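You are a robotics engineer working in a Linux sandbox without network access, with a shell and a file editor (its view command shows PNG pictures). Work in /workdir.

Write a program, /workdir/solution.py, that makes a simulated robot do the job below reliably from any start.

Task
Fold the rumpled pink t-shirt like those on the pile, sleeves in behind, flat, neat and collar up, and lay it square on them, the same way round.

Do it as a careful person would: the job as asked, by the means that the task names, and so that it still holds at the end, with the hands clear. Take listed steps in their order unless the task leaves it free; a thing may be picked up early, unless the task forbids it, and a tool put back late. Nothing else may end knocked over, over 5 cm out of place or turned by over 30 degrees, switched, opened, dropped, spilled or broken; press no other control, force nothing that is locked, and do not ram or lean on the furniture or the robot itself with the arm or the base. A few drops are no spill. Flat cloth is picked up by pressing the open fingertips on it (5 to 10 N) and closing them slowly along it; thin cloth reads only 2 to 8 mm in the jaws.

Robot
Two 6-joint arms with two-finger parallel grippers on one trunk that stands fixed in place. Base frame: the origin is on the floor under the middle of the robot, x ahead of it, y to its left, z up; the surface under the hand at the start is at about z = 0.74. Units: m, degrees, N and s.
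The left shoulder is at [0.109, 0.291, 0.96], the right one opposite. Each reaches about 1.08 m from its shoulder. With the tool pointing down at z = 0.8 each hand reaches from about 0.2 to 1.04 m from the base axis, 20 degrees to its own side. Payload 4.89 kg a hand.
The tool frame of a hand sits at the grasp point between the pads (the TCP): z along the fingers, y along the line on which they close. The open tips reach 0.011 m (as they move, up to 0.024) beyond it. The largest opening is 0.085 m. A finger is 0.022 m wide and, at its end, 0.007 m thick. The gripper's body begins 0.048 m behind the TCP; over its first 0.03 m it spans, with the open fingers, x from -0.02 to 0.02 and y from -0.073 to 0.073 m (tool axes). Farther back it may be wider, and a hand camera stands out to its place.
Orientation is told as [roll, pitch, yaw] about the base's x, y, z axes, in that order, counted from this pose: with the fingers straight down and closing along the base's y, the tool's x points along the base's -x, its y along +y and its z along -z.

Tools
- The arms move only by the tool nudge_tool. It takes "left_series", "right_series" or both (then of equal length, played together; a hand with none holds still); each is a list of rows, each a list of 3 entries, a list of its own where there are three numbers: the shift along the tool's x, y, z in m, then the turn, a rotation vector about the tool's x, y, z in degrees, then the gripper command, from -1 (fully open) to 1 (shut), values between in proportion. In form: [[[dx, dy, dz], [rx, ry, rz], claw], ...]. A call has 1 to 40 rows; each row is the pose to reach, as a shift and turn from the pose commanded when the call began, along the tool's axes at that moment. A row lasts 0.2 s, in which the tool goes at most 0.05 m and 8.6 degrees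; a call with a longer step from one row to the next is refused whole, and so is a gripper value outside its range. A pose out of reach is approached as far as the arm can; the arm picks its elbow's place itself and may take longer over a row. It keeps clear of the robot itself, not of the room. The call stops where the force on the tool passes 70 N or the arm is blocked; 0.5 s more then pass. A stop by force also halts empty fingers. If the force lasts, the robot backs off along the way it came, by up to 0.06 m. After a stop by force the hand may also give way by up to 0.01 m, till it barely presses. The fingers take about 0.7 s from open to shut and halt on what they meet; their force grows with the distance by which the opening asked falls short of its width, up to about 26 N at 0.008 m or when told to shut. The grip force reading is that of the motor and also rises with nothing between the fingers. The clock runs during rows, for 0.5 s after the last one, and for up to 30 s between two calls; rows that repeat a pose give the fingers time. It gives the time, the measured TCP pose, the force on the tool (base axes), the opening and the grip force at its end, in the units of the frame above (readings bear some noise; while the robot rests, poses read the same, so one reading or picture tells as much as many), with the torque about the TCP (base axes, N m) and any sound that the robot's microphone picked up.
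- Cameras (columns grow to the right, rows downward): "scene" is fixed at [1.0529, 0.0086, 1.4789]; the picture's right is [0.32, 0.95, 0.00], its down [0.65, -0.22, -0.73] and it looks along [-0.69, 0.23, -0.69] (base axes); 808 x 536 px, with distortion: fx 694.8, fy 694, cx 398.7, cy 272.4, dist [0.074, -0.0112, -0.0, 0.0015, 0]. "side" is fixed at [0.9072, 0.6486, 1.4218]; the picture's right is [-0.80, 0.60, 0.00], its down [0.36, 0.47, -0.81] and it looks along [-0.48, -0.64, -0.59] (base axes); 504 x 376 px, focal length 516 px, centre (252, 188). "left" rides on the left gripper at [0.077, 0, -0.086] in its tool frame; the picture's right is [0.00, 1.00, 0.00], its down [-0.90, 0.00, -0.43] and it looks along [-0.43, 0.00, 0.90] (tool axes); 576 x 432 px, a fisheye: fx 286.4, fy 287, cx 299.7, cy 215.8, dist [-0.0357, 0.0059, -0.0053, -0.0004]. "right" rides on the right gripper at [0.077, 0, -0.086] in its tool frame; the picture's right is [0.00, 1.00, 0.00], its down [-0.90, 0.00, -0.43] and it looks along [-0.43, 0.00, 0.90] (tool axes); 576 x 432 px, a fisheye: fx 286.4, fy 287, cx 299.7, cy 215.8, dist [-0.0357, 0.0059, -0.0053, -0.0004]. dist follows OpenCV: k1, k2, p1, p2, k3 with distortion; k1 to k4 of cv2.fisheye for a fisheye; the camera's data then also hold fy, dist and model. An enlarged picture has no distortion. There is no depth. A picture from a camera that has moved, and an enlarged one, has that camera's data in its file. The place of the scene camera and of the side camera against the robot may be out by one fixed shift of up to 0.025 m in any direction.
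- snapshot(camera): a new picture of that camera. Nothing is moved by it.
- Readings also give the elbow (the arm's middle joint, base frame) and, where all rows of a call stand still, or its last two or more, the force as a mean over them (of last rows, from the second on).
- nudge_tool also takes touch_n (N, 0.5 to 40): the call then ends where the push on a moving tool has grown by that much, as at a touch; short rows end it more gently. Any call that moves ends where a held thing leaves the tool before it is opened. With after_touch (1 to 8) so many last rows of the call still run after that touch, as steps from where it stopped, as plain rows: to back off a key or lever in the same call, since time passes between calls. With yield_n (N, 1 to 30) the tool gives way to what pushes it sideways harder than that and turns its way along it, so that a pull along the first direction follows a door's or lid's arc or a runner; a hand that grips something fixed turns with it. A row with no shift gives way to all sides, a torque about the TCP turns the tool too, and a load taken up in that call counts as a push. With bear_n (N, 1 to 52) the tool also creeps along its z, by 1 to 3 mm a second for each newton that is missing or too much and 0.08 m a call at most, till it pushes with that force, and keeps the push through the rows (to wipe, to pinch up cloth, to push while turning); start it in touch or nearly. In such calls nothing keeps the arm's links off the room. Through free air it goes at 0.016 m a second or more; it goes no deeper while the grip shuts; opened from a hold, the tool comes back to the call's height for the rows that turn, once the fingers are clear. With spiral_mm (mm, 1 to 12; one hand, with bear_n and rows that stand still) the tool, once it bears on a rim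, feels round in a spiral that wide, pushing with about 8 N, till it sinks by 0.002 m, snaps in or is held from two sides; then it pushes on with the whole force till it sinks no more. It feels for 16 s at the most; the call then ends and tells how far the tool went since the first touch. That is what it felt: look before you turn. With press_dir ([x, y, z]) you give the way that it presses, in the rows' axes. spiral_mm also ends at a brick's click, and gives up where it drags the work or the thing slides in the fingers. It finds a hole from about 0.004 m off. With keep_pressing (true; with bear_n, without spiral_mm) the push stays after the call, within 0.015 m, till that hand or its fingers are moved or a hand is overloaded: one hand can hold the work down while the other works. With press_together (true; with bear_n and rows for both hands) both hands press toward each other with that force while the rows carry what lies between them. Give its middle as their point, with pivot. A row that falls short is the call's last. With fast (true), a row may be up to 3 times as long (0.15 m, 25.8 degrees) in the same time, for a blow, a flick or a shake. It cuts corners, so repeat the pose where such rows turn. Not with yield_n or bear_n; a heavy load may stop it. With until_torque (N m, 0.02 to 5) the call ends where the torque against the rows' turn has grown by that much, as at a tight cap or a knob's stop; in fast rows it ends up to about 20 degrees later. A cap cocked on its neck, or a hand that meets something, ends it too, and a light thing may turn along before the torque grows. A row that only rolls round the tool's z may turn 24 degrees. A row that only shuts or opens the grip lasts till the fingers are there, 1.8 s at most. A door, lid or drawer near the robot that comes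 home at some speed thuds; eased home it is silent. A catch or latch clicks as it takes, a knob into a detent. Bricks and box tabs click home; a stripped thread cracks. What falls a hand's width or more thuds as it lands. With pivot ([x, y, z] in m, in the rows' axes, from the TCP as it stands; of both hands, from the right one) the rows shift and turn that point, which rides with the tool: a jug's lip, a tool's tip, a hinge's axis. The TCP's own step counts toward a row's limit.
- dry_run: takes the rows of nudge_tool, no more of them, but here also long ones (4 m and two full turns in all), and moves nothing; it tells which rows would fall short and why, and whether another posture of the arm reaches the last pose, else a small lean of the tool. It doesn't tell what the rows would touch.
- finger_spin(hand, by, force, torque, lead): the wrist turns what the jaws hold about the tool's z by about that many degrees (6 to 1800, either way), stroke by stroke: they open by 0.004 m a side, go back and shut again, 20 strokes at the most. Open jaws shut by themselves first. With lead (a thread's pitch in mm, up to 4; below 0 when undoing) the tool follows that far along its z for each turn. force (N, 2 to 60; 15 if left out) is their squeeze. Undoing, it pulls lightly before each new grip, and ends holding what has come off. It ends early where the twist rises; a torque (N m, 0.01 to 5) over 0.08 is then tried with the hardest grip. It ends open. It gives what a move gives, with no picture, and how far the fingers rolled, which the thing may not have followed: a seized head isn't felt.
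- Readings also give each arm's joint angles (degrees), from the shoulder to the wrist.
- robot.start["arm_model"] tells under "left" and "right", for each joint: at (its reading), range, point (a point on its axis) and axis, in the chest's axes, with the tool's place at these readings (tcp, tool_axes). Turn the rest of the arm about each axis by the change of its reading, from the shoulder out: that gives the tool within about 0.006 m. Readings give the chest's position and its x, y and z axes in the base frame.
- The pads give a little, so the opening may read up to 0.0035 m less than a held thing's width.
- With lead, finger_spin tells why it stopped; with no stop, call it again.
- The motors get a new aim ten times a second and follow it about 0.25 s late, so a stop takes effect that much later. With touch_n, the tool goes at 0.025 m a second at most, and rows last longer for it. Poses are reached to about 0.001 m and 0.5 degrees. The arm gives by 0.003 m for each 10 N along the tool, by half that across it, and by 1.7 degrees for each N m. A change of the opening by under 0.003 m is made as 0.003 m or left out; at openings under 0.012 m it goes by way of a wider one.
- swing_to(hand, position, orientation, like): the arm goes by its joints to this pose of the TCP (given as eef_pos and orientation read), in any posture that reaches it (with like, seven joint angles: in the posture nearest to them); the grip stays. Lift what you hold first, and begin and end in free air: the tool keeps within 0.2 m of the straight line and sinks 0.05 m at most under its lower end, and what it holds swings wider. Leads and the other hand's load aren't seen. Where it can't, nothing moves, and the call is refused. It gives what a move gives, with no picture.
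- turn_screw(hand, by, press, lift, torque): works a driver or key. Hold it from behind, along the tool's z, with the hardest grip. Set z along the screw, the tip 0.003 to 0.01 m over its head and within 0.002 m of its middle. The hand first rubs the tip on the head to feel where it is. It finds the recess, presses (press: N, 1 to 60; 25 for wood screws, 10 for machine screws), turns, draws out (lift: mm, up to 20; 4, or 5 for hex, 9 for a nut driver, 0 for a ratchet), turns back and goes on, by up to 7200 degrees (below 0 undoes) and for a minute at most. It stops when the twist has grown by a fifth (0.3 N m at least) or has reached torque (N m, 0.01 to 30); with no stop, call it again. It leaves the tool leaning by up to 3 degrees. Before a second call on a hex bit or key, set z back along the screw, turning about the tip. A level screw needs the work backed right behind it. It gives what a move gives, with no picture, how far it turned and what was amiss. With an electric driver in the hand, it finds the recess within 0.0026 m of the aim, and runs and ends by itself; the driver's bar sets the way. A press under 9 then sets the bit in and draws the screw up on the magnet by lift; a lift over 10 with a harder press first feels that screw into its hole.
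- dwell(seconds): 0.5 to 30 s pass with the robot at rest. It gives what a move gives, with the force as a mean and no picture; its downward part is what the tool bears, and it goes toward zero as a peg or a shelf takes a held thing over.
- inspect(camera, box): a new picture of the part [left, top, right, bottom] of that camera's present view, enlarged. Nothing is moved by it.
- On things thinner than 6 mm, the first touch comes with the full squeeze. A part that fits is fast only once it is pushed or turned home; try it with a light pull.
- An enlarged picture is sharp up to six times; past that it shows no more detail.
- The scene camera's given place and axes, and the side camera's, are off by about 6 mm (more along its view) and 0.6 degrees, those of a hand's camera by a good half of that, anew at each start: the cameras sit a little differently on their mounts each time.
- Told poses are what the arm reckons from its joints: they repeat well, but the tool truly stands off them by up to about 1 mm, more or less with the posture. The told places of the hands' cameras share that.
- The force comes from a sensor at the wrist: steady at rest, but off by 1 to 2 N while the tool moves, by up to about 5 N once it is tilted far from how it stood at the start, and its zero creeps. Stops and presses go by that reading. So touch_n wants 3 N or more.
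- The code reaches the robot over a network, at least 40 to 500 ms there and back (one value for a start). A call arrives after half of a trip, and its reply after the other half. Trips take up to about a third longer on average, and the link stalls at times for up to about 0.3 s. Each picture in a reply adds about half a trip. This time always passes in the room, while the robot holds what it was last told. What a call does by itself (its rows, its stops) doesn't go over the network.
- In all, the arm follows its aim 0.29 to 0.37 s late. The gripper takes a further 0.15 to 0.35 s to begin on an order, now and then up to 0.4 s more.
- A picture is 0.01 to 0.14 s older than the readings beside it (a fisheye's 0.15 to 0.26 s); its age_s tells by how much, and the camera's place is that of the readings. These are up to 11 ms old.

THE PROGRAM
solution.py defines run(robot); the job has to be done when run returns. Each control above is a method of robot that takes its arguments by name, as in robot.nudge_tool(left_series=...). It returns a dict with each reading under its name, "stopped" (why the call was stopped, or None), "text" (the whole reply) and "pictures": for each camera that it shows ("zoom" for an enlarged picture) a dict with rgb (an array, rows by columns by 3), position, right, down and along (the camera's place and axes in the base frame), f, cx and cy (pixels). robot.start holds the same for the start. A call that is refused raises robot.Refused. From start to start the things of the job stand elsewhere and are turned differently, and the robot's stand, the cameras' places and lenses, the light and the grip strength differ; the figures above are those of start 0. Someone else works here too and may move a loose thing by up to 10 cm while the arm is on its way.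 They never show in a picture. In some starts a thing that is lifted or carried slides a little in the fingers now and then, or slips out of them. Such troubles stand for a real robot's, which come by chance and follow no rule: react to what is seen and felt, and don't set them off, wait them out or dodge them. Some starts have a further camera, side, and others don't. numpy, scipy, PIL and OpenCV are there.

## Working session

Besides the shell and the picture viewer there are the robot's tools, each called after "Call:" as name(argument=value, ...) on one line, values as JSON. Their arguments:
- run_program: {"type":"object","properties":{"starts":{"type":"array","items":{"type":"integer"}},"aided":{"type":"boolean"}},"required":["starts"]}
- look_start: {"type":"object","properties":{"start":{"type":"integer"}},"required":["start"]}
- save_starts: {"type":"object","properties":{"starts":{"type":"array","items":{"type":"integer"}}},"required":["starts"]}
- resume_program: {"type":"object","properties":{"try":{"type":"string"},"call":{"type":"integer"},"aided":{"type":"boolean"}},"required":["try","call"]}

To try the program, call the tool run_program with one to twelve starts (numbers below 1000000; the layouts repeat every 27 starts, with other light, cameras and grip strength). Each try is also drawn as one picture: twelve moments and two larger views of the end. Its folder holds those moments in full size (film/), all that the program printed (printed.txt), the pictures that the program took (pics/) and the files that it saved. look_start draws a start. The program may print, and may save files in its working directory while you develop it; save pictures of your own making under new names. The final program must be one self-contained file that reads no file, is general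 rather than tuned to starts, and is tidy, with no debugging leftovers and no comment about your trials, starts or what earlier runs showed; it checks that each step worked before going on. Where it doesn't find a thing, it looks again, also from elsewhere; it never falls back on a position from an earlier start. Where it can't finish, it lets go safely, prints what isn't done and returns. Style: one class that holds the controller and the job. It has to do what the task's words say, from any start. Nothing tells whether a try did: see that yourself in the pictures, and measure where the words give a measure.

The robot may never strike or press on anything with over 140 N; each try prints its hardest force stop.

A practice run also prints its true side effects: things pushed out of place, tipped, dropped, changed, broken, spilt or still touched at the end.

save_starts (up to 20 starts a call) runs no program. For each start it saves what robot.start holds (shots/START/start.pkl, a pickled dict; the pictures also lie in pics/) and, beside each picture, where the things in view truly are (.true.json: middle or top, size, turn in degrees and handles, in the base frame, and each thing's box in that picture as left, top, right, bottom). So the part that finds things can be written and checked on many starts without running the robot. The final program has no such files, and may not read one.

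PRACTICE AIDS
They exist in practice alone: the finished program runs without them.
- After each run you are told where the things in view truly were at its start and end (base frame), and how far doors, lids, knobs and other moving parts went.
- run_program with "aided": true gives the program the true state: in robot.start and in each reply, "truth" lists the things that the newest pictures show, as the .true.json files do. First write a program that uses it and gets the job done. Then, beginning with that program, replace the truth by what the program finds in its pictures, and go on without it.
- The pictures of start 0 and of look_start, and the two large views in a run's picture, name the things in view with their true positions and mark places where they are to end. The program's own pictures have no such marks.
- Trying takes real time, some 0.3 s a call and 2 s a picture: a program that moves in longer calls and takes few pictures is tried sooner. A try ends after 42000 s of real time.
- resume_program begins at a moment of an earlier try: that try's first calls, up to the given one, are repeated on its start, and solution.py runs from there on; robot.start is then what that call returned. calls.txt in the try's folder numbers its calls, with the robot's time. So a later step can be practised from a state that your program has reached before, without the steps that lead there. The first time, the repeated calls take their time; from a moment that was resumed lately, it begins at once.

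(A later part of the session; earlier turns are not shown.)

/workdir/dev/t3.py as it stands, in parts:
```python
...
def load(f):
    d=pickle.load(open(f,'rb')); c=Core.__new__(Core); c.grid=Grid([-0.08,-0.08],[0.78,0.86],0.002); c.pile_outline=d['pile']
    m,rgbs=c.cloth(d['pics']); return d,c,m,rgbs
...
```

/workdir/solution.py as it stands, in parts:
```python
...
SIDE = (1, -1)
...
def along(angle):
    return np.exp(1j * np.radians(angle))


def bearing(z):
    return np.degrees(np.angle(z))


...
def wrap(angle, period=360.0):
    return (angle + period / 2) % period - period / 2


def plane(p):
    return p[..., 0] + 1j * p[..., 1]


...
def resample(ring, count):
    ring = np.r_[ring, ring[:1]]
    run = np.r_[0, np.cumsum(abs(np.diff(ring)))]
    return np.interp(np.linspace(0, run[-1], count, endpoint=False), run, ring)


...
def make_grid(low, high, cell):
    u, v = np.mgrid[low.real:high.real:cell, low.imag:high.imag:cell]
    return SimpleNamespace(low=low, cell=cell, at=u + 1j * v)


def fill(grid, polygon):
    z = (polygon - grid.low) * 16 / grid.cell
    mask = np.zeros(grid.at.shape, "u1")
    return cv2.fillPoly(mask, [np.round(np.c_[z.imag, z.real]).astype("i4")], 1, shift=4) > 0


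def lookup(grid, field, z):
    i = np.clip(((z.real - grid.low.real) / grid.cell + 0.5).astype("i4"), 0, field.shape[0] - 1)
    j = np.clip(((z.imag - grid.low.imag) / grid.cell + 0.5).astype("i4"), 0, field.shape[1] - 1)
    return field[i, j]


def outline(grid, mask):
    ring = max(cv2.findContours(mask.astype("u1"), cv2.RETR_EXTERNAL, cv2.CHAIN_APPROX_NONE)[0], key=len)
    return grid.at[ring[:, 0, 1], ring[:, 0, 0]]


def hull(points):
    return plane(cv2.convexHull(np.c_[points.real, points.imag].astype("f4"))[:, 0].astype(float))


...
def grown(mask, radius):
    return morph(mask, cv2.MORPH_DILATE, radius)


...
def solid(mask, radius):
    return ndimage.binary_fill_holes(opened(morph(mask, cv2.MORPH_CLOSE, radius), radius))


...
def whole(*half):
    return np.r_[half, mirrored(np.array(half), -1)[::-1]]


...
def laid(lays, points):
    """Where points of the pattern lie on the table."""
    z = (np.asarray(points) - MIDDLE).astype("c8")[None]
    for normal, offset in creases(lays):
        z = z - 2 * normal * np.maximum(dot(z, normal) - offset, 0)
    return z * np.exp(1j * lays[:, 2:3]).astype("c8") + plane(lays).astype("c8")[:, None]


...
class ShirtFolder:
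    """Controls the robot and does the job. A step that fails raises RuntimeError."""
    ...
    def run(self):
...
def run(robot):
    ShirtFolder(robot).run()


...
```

```bash
cd /workdir; cat > dev/fake3.py <<'E'
"""Kinematic stand-in with drawn pictures and scripted shirt states."""
import sys,os,json,glob,copy,pickle,time,importlib.util,numpy as np,cv2
from scipy.spatial.transform import Rotation as Ro
sp=importlib.util.spec_from_file_location('sol','/workdir/solution.py'); m=importlib.util.module_from_spec(sp); sp.loader.exec_module(m)
DOWN=m.DOWN
KNOWN={0:.44-.184j,1:.496-.128j,13:.492-.228j,14:.592-.276j,16:.258-.086j,2:.536-.328j,22:.192-.324j,25:.296-.324j,3:.281-.326j,4:.492-.524j,6:.436-.328j,9:.288-.324j}
RING=m.whole(m.HEM,m.ARMPIT,m.CUFF,m.TIP,m.SHOULDER,m.COLLAR,m.NECK)
def rect(c,ax,l,w): return c+ax*np.array([l+1j*w,l-1j*w,-l-1j*w,-l+1j*w])/2
class Fake:
    class Refused(Exception): pass
    def __init__(s,n):
        s.start=pickle.load(open(f'/workdir/shots/{n}/start.pkl','rb')); s.st=copy.deepcopy(s.start); s.st['pictures']={}
        for f in glob.glob(f'/workdir/shots/{n}/pics/*.true.json'):
            for t in json.load(open(f))['things']:
                if t['name']=='folded pink t-shirt' and t['centre'][2]>0.76: s.pc,s.pa=complex(*t['centre'][:2]),m.along(t['yaw']+90)
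                if t['name']=='pink t-shirt': s.heap=complex(*t['centre'][:2])
        s.turn=m.along(-45) if n==16 else 1
        s.o=KNOWN.get(n, s.pc-(.175+.70j))
        s.shirt=[rect(s.heap,m.along(20),.2,.1),rect(s.heap,m.along(70),.16,.09)]; s.white=None
        s.yaw={h:s.st[h+'_orientation'][2] for h in m.NAMES}; s.cpu=0
        r,c=np.mgrid[:432,:576]; P=s.start['pictures']['left']; z=(c-P['cx'])/P['f']+1j*(r-P['cy'])/P['fy']
        t=np.linspace(0,1.4,200); a=np.interp(abs(z),t*np.polyval([*P['dist'][::-1],1],t*t),t); z=z/np.maximum(abs(z),1e-9)*np.sin(a)
        s.rays=np.stack([z.real,z.imag,np.cos(a)],-1); s.P=P
    def R(s,h): return Ro.from_euler('xyz',s.st[h+'_orientation'],degrees=True).as_matrix()@DOWN
    def nudge_tool(s,left_series=None,right_series=None,fast=False,touch_n=None):
        s.st['stopped']=None; s.st['text']=''
        if left_series and right_series: assert len(left_series)==len(right_series)
        for k,(h,rows) in enumerate((('left',left_series),('right',right_series))):
            if not rows: continue
            assert len(rows)<=40
            json.dumps(rows)
            p=np.zeros(3); r=Ro.identity(); R=s.R(h); p0=np.array(s.st[h+'_eef_pos'])
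            for d,rv,c in rows:
                q=Ro.from_rotvec(rv,degrees=True)
                assert np.linalg.norm(np.array(d)-p)<=(0.15 if fast else 0.05),(d,p)
                assert np.degrees((r.inv()*q).magnitude())<=(25.8 if fast else 8.6)
                p=np.array(d); r=q
                s.yaw[h]+=m.wrap(Ro.from_matrix(R@r.as_matrix()@DOWN).as_euler('ZXY',degrees=True)[0]-s.yaw[h])
            e=p0+R@p
            if touch_n:
                s.st['stopped']='changed by'
                if e[2]<p0[2]-.02: e[2]=.7625+(.042 if abs(m.plane(e)-s.pc)<.1 else 0)
            s.st[h+'_eef_pos']=e.tolist()
            s.st[h+'_orientation']=Ro.from_matrix(R@r.as_matrix()@DOWN).as_euler('xyz',degrees=True).tolist()
            s.st[h+'_grip_width']=max(0.003,(1-c)/2*0.085); n=len(rows)
            hd=m.bearing(m.plane(e)-.06-.42j*m.SIDE[k]); s.st[h+'_joint angles']=[-hd,0,0,0,0,0,s.yaw[h]-hd]
        s.st['clock']+=0.2*n+0.8
        return copy.deepcopy(s.st)
    def snapshot(s,camera):
        if camera=='scene': return dict(s.st,pictures={camera:s.start['pictures'][camera]})
        R=s.R(camera); A=np.array([R@[0,1,0],R@[-.9036,0,-.4284],R@[-.4284,0,.9036]]); pos=s.st[camera+'_eef_pos']+R@m.CAMERA
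        d=s.rays@A; g=m.make_grid(-.3-1.2j,1.6+1.4j,.002) if not hasattr(s,'g') else s.g; s.g=g
        rgb=np.full((432,576,3),(120,100,70),'u1')
        for polys,z,col in (([s.o+s.turn*np.array([0,.8,.8+1.4j,1.4j])],.74,(130,165,210)),(s.shirt,.744,(245,150,165)),(s.white or [],.744,(240,240,245)),
                            ([rect(s.pc,s.pa,.229,.189)],.772,(245,150,165)),([rect(s.pc-.06*s.pa,s.pa,.08,.07)],.772,(240,240,245))):
            hit=m.plane(pos+d*((z-pos[2])/np.minimum(d[...,2:],-.01)))
            for p in polys: rgb[m.lookup(g,m.fill(g,p),hit)]=col
        return dict(s.st,pictures={camera:dict(s.P,rgb=rgb,position=pos,right=A[0],down=A[1],along=A[2])})
def test(n):
    f=Fake(n); S=m.ShirtFolder(f); W=lambda z:m.plane(S.origin)+z*m.plane(S.axes[:,0])
    def wrapf(name,before=None,after=None):
        g=getattr(S,name)
        def w(*a,**k):
            if before: before(*a,**k)
            r=g(*a,**k)
            if after: after(r,*a,**k)
            return r
        setattr(S,name,w)
    def string(hand):
        way=1j*S.forward*m.SIDE[hand]; f.shirt=[W(rect(S.centre-.02+.02*way,way,.36,.07))]
    wrapf('string_out',string)
    st=dict(k=0,up=True)
    def spread(ends,twists,gap,length,finish,draw,across=1j,**k):
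        st['k']+=1; f.white=None; dense=m.resample(RING,200)
        if st['k']==1:
            lay=np.array([[S.near+.05,S.mid,0.75,2.4,0.0]]); z=m.laid(lay,dense)[0]; z+=S.near+.03-z.real.min(); f.shirt=[W(m.hull(z))]
            P=m.PATTERN; pts=P.grid.at[P.off_cloth==0]; z=m.laid(lay,pts)[0]; z+=S.near+.03-z.real.min()
            mask=np.zeros(S.grid.at.shape,bool); i=((z-S.grid.low)/.002); mask[i.real.astype(int),i.imag.astype(int).clip(0,460)]=1
            f.shirt=[W(m.outline(S.grid,m.solid(m.grown(mask,1),2)))]
        elif draw==-1 and length<.39:
            z=dense.real+1j*np.minimum(dense.imag,.36); T=lambda z:W(finish+(z-.35j)*1j); f.shirt=[T(z)]; f.white=[T(rect(.24j,1,.08,.05))] if st['up'] else None
        else:
            T=lambda z:W(finish+(z-.018j)*1j*draw); f.shirt=[T(RING)]; st['T']=T; st['ring']=RING.copy()
            if draw!=1: st['up']=not st['up']
            f.white=[T(rect(.24j,1,.08,.05))] if st['up'] and draw==1 else None
    wrapf('spread',after=spread)
    def fold(r,arcs,floor):
        st['f']=st.get('f',0)+1; z=m.resample(st['ring'],300)
        z={1:np.maximum(z.real,-.093)+1j*z.imag,2:np.minimum(z.real,.093)+1j*z.imag,3:z.real+1j*np.maximum(z.imag,.202)}[st['f']]
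        st['ring']=z; f.shirt=[st['T'](z)]
    wrapf('fold_over',after=fold)
    wrapf('check_pile',lambda p:setattr(f,'shirt',[]))
    t=time.process_time(); S.run(); print(n,'clock %.0f cpu %.0f'%(f.st['clock'],time.process_time()-t),flush=True)
if __name__=='__main__':
    for n in sys.argv[1:]:
        d='/tmp/fake/'+n; os.system(f'rm -rf {d}; mkdir -p {d}'); os.chdir(d)
        try: test(int(n))
        except Exception:
            import traceback; print(n,traceback.format_exc()[-900:])
E
export OMP_NUM_THREADS=1 OPENBLAS_NUM_THREADS=1; python3 dev/fake3.py 0; cut -c1-200 /tmp/fake/0/log.txt
```

```text
Starting again, as the arms find no clear way
0 ne 97, in <module>
    try: test(int(n))
         ~~~~^^^^^^^^
  File "/workdir/dev/fake3.py", line 93, in test
    t=time.process_time(); S.run(); print(n,'clock %.0f cpu %.0f'%(f.st['clock'],time.process_time()-t),flush=True)
                           ~~~~~^^
  File "/workdir/solution.py", line 1130, in run
    view = self.fold_sides(view, origin, across)
  File "/workdir/solution.py", line 1015, in fold_sides
    self.fold_over(arcs, 0.008)
    ~~~~~~~~~~~~~~^^^^^^^^^^^^^
  File "/workdir/dev/fake3.py", line 66, in w
    if after: after(r,*a,**k)
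              ~~~~~^^^^^^^^^^
  File "/workdir/dev/fake3.py", line 89, in fold
    z={1:np.maximum(z.real,-.093)+1j*z.imag,2:np.minimum(z.real,.093)+1j*z.imag,3:z.real+1j*np.maximum(z.imag,.202)}[st['f']]
      ~~~~~~~~~~~~~~~~~~~~~~~~~~~~~~~~~~~~~~~~~~~~~~~~~~~~~~~~~~~~~~~~~~~~~~~~~~~~~~~~~~~~~~~~~~~~~~~~~~~~~~~~~~~~~~^^^^^^^^^
KeyError: 4

run/survey             t=1.8 r=0 n=5 | 0.420 0.320 0.520 0 3 0 F0 w85.0 | 0.420 -0.240 0.520 0 3 0 F0 w85.0 dev[0, 0, 0, 0] room 0.065#4  
table [ 0.44  -0.184  0.74 ] 0.0 heap (0.112+0.327j) pile (0.16+0.702j) span 0.604 near 0.012 mid 0.260
feel_table/touch_down  t=4.2 r=0 n=8 | 0.268 0.424 0.030 -4 0 0 F0 w50.0 | -0.020 -0.056 0.520 0 3 0 F0 w85.0 dev[0, 0, 0, 0] room 0.065#16  
feel_table/touch_down  t=8.0 r=0 n=15 | 0.268 0.424 0.001 -4 0 0 F0 w50.0 | -0.020 -0.056 0.520 0 3 0 F0 w85.0 dev[0, 0, 0, 0] room 0.018#5 off 0.031 touch
feel_table/touch_down  t=9.4 r=0 n=3 | 0.268 0.424 0.200 -4 0 0 F0 w50.0 | -0.020 -0.056 0.520 0 3 0 F0 w85.0 dev[0, 0, 0, 0] room 0.065#16  
run/feel_table         t=10.8 r=0 n=3 | 0.266 0.454 0.444 -8 -6 0 F0 w85.0 | -0.020 -0.056 0.520 0 3 0 F0 w85.0 dev[0, 0, 0, 0] room 0.057#0  
feel_table/touch_down  t=13.2 r=1 n=8 | 0.266 0.454 0.444 -8 -6 0 F0 w85.0 | 0.212 0.108 0.030 19 0 0 F0 w50.0 dev[0, 0, 0, 0] room 0.057#0  
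feel_table/touch_down  t=17.0 r=1 n=15 | 0.266 0.454 0.444 -8 -6 0 F0 w85.0 | 0.212 0.108 0.001 19 0 0 F0 w50.0 dev[0, 0, 0, 0] room 0.018#17 off 0.031 touch
feel_table/touch_down  t=18.4 r=1 n=3 | 0.266 0.454 0.444 -8 -6 0 F0 w85.0 | 0.212 0.108 0.200 19 0 0 F0 w50.0 dev[0, 0, 0, 0] room 0.057#0  
run/feel_table         t=19.8 r=1 n=3 | 0.266 0.454 0.444 -8 -6 0 F0 w85.0 | 0.250 0.063 0.447 8 -4 0 F0 w85.0 dev[0, 0, 0, 0] room 0.038#12  
level [0.00143728 0.00143728]
lay_flat/look          t=21.0 r=1 n=2 | 0.266 0.454 0.444 -8 -6 0 F0 w85.0 | 0.250 0.063 0.447 8 -4 0 F0 w85.0 dev[0, 0, 0, 0] room 0.038#12  
  keep k00_lay_flat None 
   fits [] area 0.024 print 0 []
   stance [[0.202, 0.325, 0.003, -5.173, 0.0, 0.0, 0.05], [0.25, 0.063, 0.447, 8.0, -3.774, 0.0, 0.085]] 0.3
take_heap/pinch        t=22.8 r=1 n=5 | 0.202 0.325 0.083 -5 0 0 F0 w50.0 | 0.250 0.063 0.447 8 -4 0 F0 w85.0 dev[0, 0, 0, 0] room 0.038#12  
take_heap/pinch        t=25.6 r=1 n=10 | 0.202 0.325 0.003 -5 0 0 F0 w3.0 | 0.250 0.063 0.447 8 -4 0 F0 w85.0 dev[0, 0, 0, 0] room 0.038#12  
w/string_out           t=30.2 r=1 n=19 | 0.192 0.460 0.115 -19 0 0 F0 w3.0 | 0.238 0.085 0.297 8 -4 0 F0 w85.0 dev[0, 0, 7, 0] room 0.011#0  
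  keep k01_tip None 
   stance [[0.192, 0.46, 0.115, -19.447, 0.336, -0.096, 0.0], [0.177, 0.118, 0.001, 46.506, 0.0, 0.0, 0.05]] 0.0
funnel/pinch           t=31.8 r=1 n=4 | 0.192 0.460 0.115 -19 0 0 F0 w3.0 | 0.177 0.118 0.041 47 0 0 F0 w50.0 dev[0, 0, 0, 0] room 0.065#16  
funnel/pinch           t=34.4 r=1 n=9 | 0.192 0.460 0.115 -19 0 0 F0 w3.0 | 0.177 0.118 0.001 47 0 0 F0 w3.0 dev[0, 0, 0, 0] room 0.049#17  
w/string_out           t=39.0 r=1 n=19 | 0.238 0.435 0.297 -8 -4 0 F0 w85.0 | 0.192 0.060 0.115 31 1 0 F0 w3.0 dev[0, 1, 0, 22] room 0.009#12  
  keep k02_tip None 
   stance [[0.177, 0.402, 0.001, -46.417, 0.0, 0.0, 0.05], [0.192, 0.06, 0.115, 30.74, 1.136, 0.265, 0.0]] 0.0
funnel/pinch           t=40.6 r=2 n=4 | 0.177 0.402 0.041 -46 0 0 F0 w50.0 | 0.192 0.060 0.115 31 1 0 F0 w3.0 dev[0, 0, 0, 0] room 0.065#4  
funnel/pinch           t=43.2 r=2 n=9 | 0.177 0.402 0.001 -46 0 0 F0 w3.0 | 0.192 0.060 0.115 31 1 0 F0 w3.0 dev[0, 0, 0, 0] room 0.049#5  
w/spread               t=45.4 r=2 n=7 | 0.272 0.445 0.400 -19 0 0 F0 w3.0 | 0.272 0.075 0.400 30 0 0 F0 w3.0 dev[0, 0, 0, 0] room 0.056#12  
w/spread               t=48.4 r=2 n=11 | 0.272 0.555 0.400 -19 0 0 F0 w3.0 | 0.272 -0.035 0.400 30 0 0 F0 w3.0 dev[0, 0, 0, 0] room 0.060#12  touch
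   gap 0.578 run 0.340 length 0.300
w/spread               t=52.2 r=2 n=15 | 0.072 0.549 0.004 -19 24 8 F0 w3.0 | 0.072 -0.029 0.004 30 22 -12 F0 w3.0 dev[0, 0, 0, 1] room 0.014#12  
spread/release         t=54.0 r=2 n=5 | 0.041 0.549 0.074 -19 24 8 F0 w30.0 | 0.041 -0.029 0.074 30 22 -12 F0 w30.0 dev[0, 0, 0, 0] room 0.022#11  
lay_flat/look          t=55.8 r=2 n=5 | 0.266 0.454 0.444 -8 -6 0 F0 w85.0 | 0.250 0.063 0.447 8 -4 0 F0 w85.0 dev[0, 0, 0, 0] room 0.038#12  
  keep k03_lay_flat None 
   fits [31.9, 2.1, 2.2] area 0.085 print 0 [None]
   plans [('hem', np.float64(1.914), [np.complex128(0.03+0j), np.complex128(-0.152+0j)]), ('top', np.float64(0.091), [np.complex128(0.155+0.367j), np.complex128(-0.117+0.39j)])]
   stance [[0.059, 0.472, 0.0, 23.08, 0.0, 0.0, 0.042], [0.239, 0.309, 0.0, 111.195, 0.0, 0.0, 0.042]] 0.7
take_edge/pinch        t=58.2 r=3 n=8 | 0.059 0.472 0.030 23 0 0 F0 w42.0 | 0.239 0.309 0.030 111 0 0 F0 w42.0 dev[0, 0, 0, 0] room 0.038#12  
take_edge/pinch        t=60.8 r=3 n=9 | 0.059 0.472 -0.000 23 0 0 F0 w3.0 | 0.239 0.309 -0.000 111 0 0 F0 w3.0 dev[0, 0, 0, 0] room 0.049#5  
w/spread               t=63.4 r=4 n=9 | 0.272 0.361 0.459 70 0 0 F0 w3.0 | 0.272 0.159 0.459 63 4 -3 F0 w3.0 dev[0, 0, 0, 4] room 0.011#12  
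w/spread               t=65.2 r=4 n=5 | 0.272 0.411 0.459 70 0 0 F0 w3.0 | 0.272 0.109 0.459 63 4 -3 F0 w3.0 dev[0, 0, 0, 0] room 0.015#12  touch
   gap 0.291 run 0.399 length 0.359
w/spread               t=69.2 r=4 n=16 | 0.062 0.405 0.004 70 9 -24 F0 w3.0 | 0.062 0.115 0.004 63 11 -22 F0 w3.0 dev[0, 0, 14, 16] room 0.008#12  
spread/release         t=71.0 r=4 n=5 | 0.031 0.405 0.074 70 9 -24 F0 w30.0 | 0.031 0.115 0.074 63 11 -22 F0 w30.0 dev[0, 0, 0, 0] room 0.041#5  
lay_flat/look          t=73.0 r=4 n=6 | 0.266 0.454 0.444 -8 -6 0 F0 w85.0 | 0.250 0.063 0.447 8 -4 0 F0 w85.0 dev[0, 0, 0, 0] room 0.038#12  
  keep k04_lay_flat None 
   fits [18.2, 0.9, 0.8] area 0.126 print 928 [None, 'top']
   plans [('hem', np.float64(0.0), [np.complex128(0.152+0j), np.complex128(-0.152+0j)]), ('top', np.float64(0.311), [np.complex128(0.155+0.367j), np.complex128(-0.155+0.367j)])]
   stance [[0.405, 0.405, 0.0, -45.076, 0.0, 0.0, 0.042], [0.405, 0.115, 0.0, 45.538, 0.0, 0.0, 0.042]] 0.0
take_edge/pinch        t=75.0 r=5 n=6 | 0.405 0.405 0.030 -45 0 0 F0 w42.0 | 0.405 0.115 0.030 46 0 0 F0 w42.0 dev[0, 0, 0, 0] room 0.038#12  
take_edge/pinch        t=77.6 r=6 n=9 | 0.405 0.405 -0.000 -45 0 0 F0 w3.0 | 0.405 0.115 -0.000 46 0 0 F0 w3.0 dev[0, 0, 0, 0] room 0.049#5  
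w/spread               t=81.0 r=6 n=13 | 0.309 0.574 0.510 -135 -1 1 F0 w3.0 | 0.075 0.574 0.510 -43 -5 39 F0 w3.0 dev[0, 0, 1, 39] room 0.008#12  
w/spread               t=82.8 r=6 n=5 | 0.359 0.574 0.510 -136 -10 9 F0 w3.0 | 0.025 0.574 0.510 -40 -11 35 F0 w3.0 dev[0, 0, 10, 6] room 0.011#24  touch
   gap 0.322 run 0.410 length 0.410
w/spread               t=86.4 r=6 n=14 | 0.353 0.164 0.004 -137 -18 -16 F0 w3.0 | 0.031 0.164 0.004 -40 -16 19 F0 w3.0 dev[0, 0, 5, 26] room 0.008#12  
spread/release         t=88.2 r=6 n=5 | 0.353 0.133 0.074 -141 -19 -13 F0 w30.0 | 0.031 0.133 0.074 -40 -16 19 F0 w30.0 dev[0, 0, 4, 0] room 0.012#0  
lift_by_hem/look       t=90.6 r=6 n=8 | 0.266 0.454 0.444 -8 -6 0 F0 w85.0 | 0.250 0.063 0.447 8 -4 0 F0 w85.0 dev[0, 0, 0, 0] room 0.012#0  
  keep k05_lift_by_hem None 
   stance [[0.047, 0.151, 0.0, -41.488, 0.0, 0.0, 0.042], [0.337, 0.151, 0.0, 41.488, 0.0, 0.0, 0.042]] 0.2
take_edge/pinch        t=92.8 r=7 n=7 | 0.047 0.151 0.030 -41 0 0 F0 w42.0 | 0.337 0.151 0.030 41 0 0 F0 w42.0 dev[0, 0, 0, 0] room 0.038#12  
take_edge/pinch        t=95.4 r=7 n=9 | 0.047 0.151 -0.000 -41 0 0 F0 w3.0 | 0.337 0.151 -0.000 41 0 0 F0 w3.0 dev[0, 0, 0, 0] room 0.049#5  
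w/spread               t=98.2 r=7 n=10 | 0.092 0.377 0.510 -131 0 0 F0 w3.0 | 0.092 0.143 0.510 -49 0 0 F0 w3.0 dev[0, 0, 0, 0] room 0.065#4  
w/spread               t=100.0 r=7 n=5 | 0.092 0.427 0.510 -131 0 0 F0 w3.0 | 0.092 0.093 0.510 -49 0 0 F0 w3.0 dev[0, 0, 0, 0] room 0.065#4  touch
   gap 0.322 run 0.450 length 0.410
w/spread               t=104.0 r=7 n=16 | 0.422 0.421 0.004 -130 13 -13 F0 w3.0 | 0.422 0.099 0.004 -54 -13 -5 F0 w3.0 dev[0, 0, 6, 13] room 0.010#12  
spread/release         t=105.8 r=7 n=5 | 0.452 0.421 0.074 -129 9 -6 F0 w30.0 | 0.452 0.099 0.074 -57 -11 2 F0 w30.0 dev[0, 0, 7, 7] room 0.010#12  
lay_flat/look          t=108.2 r=7 n=8 | 0.266 0.454 0.444 -8 -6 0 F0 w85.0 | 0.250 0.063 0.447 8 -4 0 F0 w85.0 dev[0, 0, 0, 0] room 0.013#12  
  keep k06_lay_flat None 
   fits [0.7, 0.7, 0.7] area 0.141 print 0 [None, 'top', 'hem']
   flaws [0.45, 0.15, 0.01, 0.03, 0.08, -1.06, 0.01, 0.02, 0.1, -1.01]
   stance [[0.119, 0.037, 0.0, -48.67, 0.0, -0.0, 0.038], [0.416, 0.112, 0.0, -0.063, -0.0, 0.0, 0.038]] 0.5
fold_sides/pinch       t=110.6 r=9 n=8 | 0.119 0.037 0.030 -49 0 0 F0 w38.0 | 0.416 0.112 0.030 0 0 0 F0 w38.0 dev[0, 0, 0, 0] room 0.024#24  
fold_sides/pinch       t=113.2 r=9 n=9 | 0.133 0.049 0.000 -49 0 0 F0 w3.0 | 0.416 0.131 0.000 0 0 0 F0 w3.0 dev[0, 0, 0, 0] room 0.043#24  
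w/fold_over            t=116.4 r=9 n=12 | 0.131 0.281 0.008 -9 4 -25 F0 w3.0 | 0.419 0.195 0.008 7 8 -20 F0 w3.0 dev[0, 0, 0, 11] room 0.011#12  
fold_over/release      t=118.2 r=9 n=5 | 0.130 0.309 0.078 -9 4 -25 F0 w26.0 | 0.422 0.222 0.078 11 12 -18 F0 w26.0 dev[0, 0, 0, 4] room 0.011#12  
fold_sides/look        t=120.0 r=9 n=5 | 0.266 0.454 0.444 -8 -6 0 F0 w85.0 | 0.250 0.063 0.447 8 -4 0 F0 w85.0 dev[0, 0, 0, 1] room 0.013#12  
  keep k07_fold_sides None 
   side -1 [np.float64(0.092), np.float64(0.092), np.float64(0.092), np.float64(0.092), np.float64(0.092), np.float64(0.092), np.float64(0.092), np.float64(0.092), np.float64(0.092), np.float64(0.092)
   stance [[0.416, 0.408, 0.0, -0.059, -0.319, -0.053, 0.038], [0.119, 0.485, 0.0, 46.293, 1.489, 0.025, 0.038]] 0.5
fold_sides/pinch       t=122.4 r=10 n=8 | 0.416 0.408 0.030 0 0 0 F0 w38.0 | 0.119 0.485 0.030 46 2 0 F0 w38.0 dev[1, 1, 1, 1] room 0.009#24  
fold_sides/pinch       t=125.0 r=10 n=9 | 0.416 0.389 0.000 0 0 0 F0 w3.0 | 0.133 0.472 -0.000 46 2 0 F0 w3.0 dev[0, 0, 0, 0] room 0.010#24  
w/fold_over            t=128.2 r=10 n=12 | 0.419 0.325 0.008 0 -3 25 F0 w3.0 | 0.131 0.239 0.008 6 3 25 F0 w3.0 dev[0, 0, 1, 1] room 0.012#24  
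fold_over/release      t=130.0 r=10 n=5 | 0.422 0.298 0.078 -2 0 24 F0 w26.0 | 0.130 0.212 0.078 6 3 25 F0 w26.0 dev[0, 0, 2, 0] room 0.012#0  
fold_sides/look        t=131.8 r=10 n=5 | 0.266 0.454 0.444 -8 -6 0 F0 w85.0 | 0.250 0.063 0.447 8 -4 0 F0 w85.0 dev[0, 0, 0, 0] room 0.013#0  
  keep k08_fold_sides None 
   side 1 [np.float64(0.094), np.float64(0.094), np.float64(0.094), np.float64(0.094), np.float64(0.094), np.float64(0.094), np.float64(0.094), np.float64(0.094), np.float64(0.094), np.float64(0.094)]
   stance [[0.432, 0.348, 0.001, -45.063, 0.0, -5.0, 0.046], [0.432, 0.174, 0.001, 44.587, 2.187, 4.891, 0.046]] 0.0
fold_half/pinch        t=133.8 r=10 n=6 | 0.432 0.348 0.031 -45 0 -5 F0 w46.0 | 0.432 0.174 0.030 45 2 5 F0 w46.0 dev[0, 1, 0, 2] room 0.010#12  
fold_half/pinch        t=136.4 r=10 n=9 | 0.415 0.331 0.001 -45 0 -5 F0 w3.0 | 0.415 0.191 0.001 45 2 5 F0 w3.0 dev[0, 0, 0, 0] room 0.012#12  
w/fold_over            t=140.2 r=10 n=15 | 0.073 0.331 0.014 -70 9 24 F0 w3.0 | 0.072 0.191 0.014 70 9 -23 F0 w3.0 dev[0, 0, 0, 0] room 0.031#12  
fold_over/release      t=142.0 r=10 n=5 | 0.045 0.331 0.084 -70 9 24 F0 w26.0 | 0.045 0.191 0.084 70 9 -23 F0 w26.0 dev[0, 0, 0, 0] room 0.049#24  
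put_on_pile/find_pile  t=144.0 r=10 n=6 | 0.184 0.672 0.316 -8 -5 0 F0 w85.0 | 0.045 0.191 0.084 70 9 -23 F0 w26.0 dev[0, 0, 0, 0] room 0.049#24  
  keep k09_pile None 
pile (0.1591+0.7011j) axis 2.0 size 0.228 0.189 (0.10021808951429308+0.6985229901310084j)
put_on_pile/touch_down t=145.6 r=10 n=4 | 0.159 0.701 0.080 24 -3 0 F0 w50.0 | 0.045 0.191 0.084 70 9 -23 F0 w26.0 dev[0, 0, 0, 0] room 0.039#10  
FAILED the arms find no clear way
run/let_go             t=147.0 r=10 n=3 | 0.159 0.701 0.200 24 -3 0 F0 w50.0 | 0.045 0.191 0.200 70 9 -23 F0 w40.0 dev[0, 0, 0, 0] room 0.039#10  
lay_flat/look          t=148.8 r=10 n=5 | 0.266 0.454 0.444 -8 -6 0 F0 w85.0 | 0.250 0.063 0.447 8 -4 0 F0 w85.0 dev[0, 0, 0, 0] room 0.038#12  
  keep k10_lay_flat None 
   fits [] area 0.041 print 0 []
   stance [[0.213, 0.334, 0.003, -138.932, 0.0, 0.0, 0.05], [0.25, 0.063, 0.447, 8.0, -3.774, 0.0, 0.085]] 0.9
take_heap/pinch        t=151.4 r=11 n=9 | 0.213 0.334 0.083 -139 0 0 F0 w50.0 | 0.250 0.063 0.447 8 -4 0 F0 w85.0 dev[0, 0, 0, 0] room 0.038#12  
take_heap/pinch        t=154.2 r=11 n=10 | 0.213 0.334 0.003 -139 0 0 F0 w3.0 | 0.250 0.063 0.447 8 -4 0 F0 w85.0 dev[0, 0, 0, 0] room 0.038#12  
w/string_out           t=158.8 r=11 n=19 | 0.192 0.460 0.115 -79 0 0 F0 w3.0 | 0.238 0.085 0.297 8 -4 0 F0 w85.0 dev[0, 0, 5, 0] room 0.011#0  
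  keep k11_tip None 
   stance [[0.192, 0.46, 0.115, -78.932, 0.25, 0.244, 0.0], [0.177, 0.118, 0.001, 46.506, 0.0, 0.0, 0.05]] 0.0
funnel/pinch           t=160.4 r=11 n=4 | 0.192 0.460 0.115 -79 0 0 F0 w3.0 | 0.177 0.118 0.041 47 0 0 F0 w50.0 dev[0, 0, 0, 0] room 0.065#16  
funnel/pinch           t=163.0 r=11 n=9 | 0.192 0.460 0.115 -79 0 0 F0 w3.0 | 0.177 0.118 0.001 47 0 0 F0 w3.0 dev[0, 0, 0, 0] room 0.049#17  
w/string_out           t=167.6 r=11 n=19 | 0.238 0.435 0.297 -8 -4 0 F0 w85.0 | 0.192 0.060 0.115 31 1 0 F0 w3.0 dev[0, 1, 0, 22] room 0.009#12  
  keep k12_tip None 
   stance [[0.177, 0.402, 0.001, -46.417, 0.0, 0.0, 0.05], [0.192, 0.06, 0.115, 30.74, 1.136, 0.265, 0.0]] 0.0
funnel/pinch           t=169.2 r=11 n=4 | 0.177 0.402 0.041 -46 0 0 F0 w50.0 | 0.192 0.060 0.115 31 1 0 F0 w3.0 dev[0, 0, 0, 0] room 0.065#4  
funnel/pinch           t=171.8 r=11 n=9 | 0.177 0.402 0.001 -46 0 0 F0 w3.0 | 0.192 0.060 0.115 31 1 0 F0 w3.0 dev[0, 0, 0, 0] room 0.049#5  
w/spread               t=174.0 r=11 n=7 | 0.272 0.445 0.400 -19 0 0 F0 w3.0 | 0.272 0.075 0.400 30 0 0 F0 w3.0 dev[0, 0, 0, 0] room 0.056#12  
w/spread               t=177.0 r=11 n=11 | 0.272 0.555 0.400 -19 0 0 F0 w3.0 | 0.272 -0.035 0.400 30 0 0 F0 w3.0 dev[0, 0, 0, 0] room 0.060#12  touch
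   gap 0.578 run 0.340 length 0.300
w/spread               t=180.8 r=11 n=15 | 0.072 0.549 0.004 -19 24 8 F0 w3.0 | 0.072 -0.029 0.004 30 22 -12 F0 w3.0 dev[0, 0, 0, 1] room 0.014#12  
spread/release         t=182.6 r=12 n=5 | 0.041 0.549 0.074 -19 24 8 F0 w30.0 | 0.041 -0.029 0.074 30 22 -12 F0 w30.0 dev[0, 0, 0, 0] room 0.022#11  
lay_flat/look          t=184.4 r=12 n=5 | 0.266 0.454 0.444 -8 -6 0 F0 w85.0 | 0.250 0.063 0.447 8 -4 0 F0 w85.0 dev[0, 0, 0, 0] room 0.038#12  
  keep k13_lay_flat None 
   fits [18.2, 0.7, 0.7] area 0.126 print 0 [None]
   flaws [1.75, 2.36, 0.06, 2.0, 2.26, -0.83, 0.06, 2.0, 2.26, -0.97]
   plans [('hem', np.float64(0.0), [np.complex128(0.152+0j), np.complex128(-0.152+0j)]), ('top', np.float64(0.061), [np.complex128(0.155+0.367j), np.complex128(-0.155+0.367j)])]
   stance [[0.415, 0.407, 0.0, -41.488, 0.0, 0.0, 0.042], [0.415, 0.115, 0.0, 45.811, 0.0, 0.0, 0.042]] 0.0
take_edge/pinch        t=186.4 r=13 n=6 | 0.415 0.407 0.030 -41 0 0 F0 w42.0 | 0.415 0.115 0.030 46 0 0 F0 w42.0 dev[0, 0, 0, 0] room 0.038#12  
take_edge/pinch        t=189.0 r=13 n=9 | 0.415 0.407 -0.000 -41 0 0 F0 w3.0 | 0.415 0.115 -0.000 46 0 0 F0 w3.0 dev[0, 0, 0, 0] room 0.049#5  
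w/spread               t=191.8 r=13 n=10 | 0.092 0.377 0.510 -42 0 0 F0 w3.0 | 0.092 0.143 0.510 46 0 0 F0 w3.0 dev[0, 0, 0, 0] room 0.045#12  
w/spread               t=193.6 r=13 n=5 | 0.092 0.427 0.510 -42 0 0 F0 w3.0 | 0.092 0.093 0.510 46 0 0 F0 w3.0 dev[0, 0, 0, 0] room 0.065#4  touch
   gap 0.322 run 0.450 length 0.410
w/spread               t=197.6 r=13 n=16 | 0.422 0.421 0.004 -41 -13 -13 F0 w3.0 | 0.422 0.099 0.004 41 -5 12 F0 w3.0 dev[0, 0, 6, 13] room 0.010#12  
spread/release         t=199.4 r=13 n=5 | 0.452 0.421 0.074 -39 -6 -9 F0 w30.0 | 0.452 0.099 0.074 39 2 9 F0 w30.0 dev[0, 0, 7, 7] room 0.010#12  
lay_flat/look          t=201.2 r=13 n=5 | 0.266 0.454 0.444 -8 -6 0 F0 w85.0 | 0.250 0.063 0.447 8 -4 0 F0 w85.0 dev[0, 0, 0, 0] room 0.013#12  
  keep k14_lay_flat None 
   fits [0.7, 0.8, 0.7] area 0.141 print 0 [None, 'hem']
   flaws [0.44, 0.15, 0.01, 0.03, 0.08, -1.06, 0.01, 0.02, 0.1, -1.01]
   stance [[0.119, 0.037, 0.0, -48.318, 0.0, -0.0, 0.038], [0.416, 0.112, 0.0, -0.056, -0.0, 0.0, 0.038]] 0.5
fold_sides/pinch       t=203.6 r=15 n=8 | 0.119 0.037 0.030 -48 0 0 F0 w38.0 | 0.416 0.112 0.030 0 0 0 F0 w38.0 dev[0, 0, 0, 0] room 0.024#24  
fold_sides/pinch       t=206.2 r=15 n=9 | 0.133 0.049 -0.000 -48 0 0 F0 w3.0 | 0.416 0.131 -0.000 0 0 0 F0 w3.0 dev[0, 0, 0, 0] room 0.043#24  
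w/fold_over            t=209.4 r=15 n=12 | 0.131 0.281 0.008 -8 4 -25 F0 w3.0 | 0.419 0.195 0.008 7 8 -20 F0 w3.0 dev[0, 0, 0, 11] room 0.011#12  
fold_over/release      t=211.2 r=16 n=5 | 0.130 0.309 0.078 -8 4 -25 F0 w26.0 | 0.422 0.222 0.078 11 12 -18 F0 w26.0 dev[0, 0, 0, 4] room 0.011#12  
```

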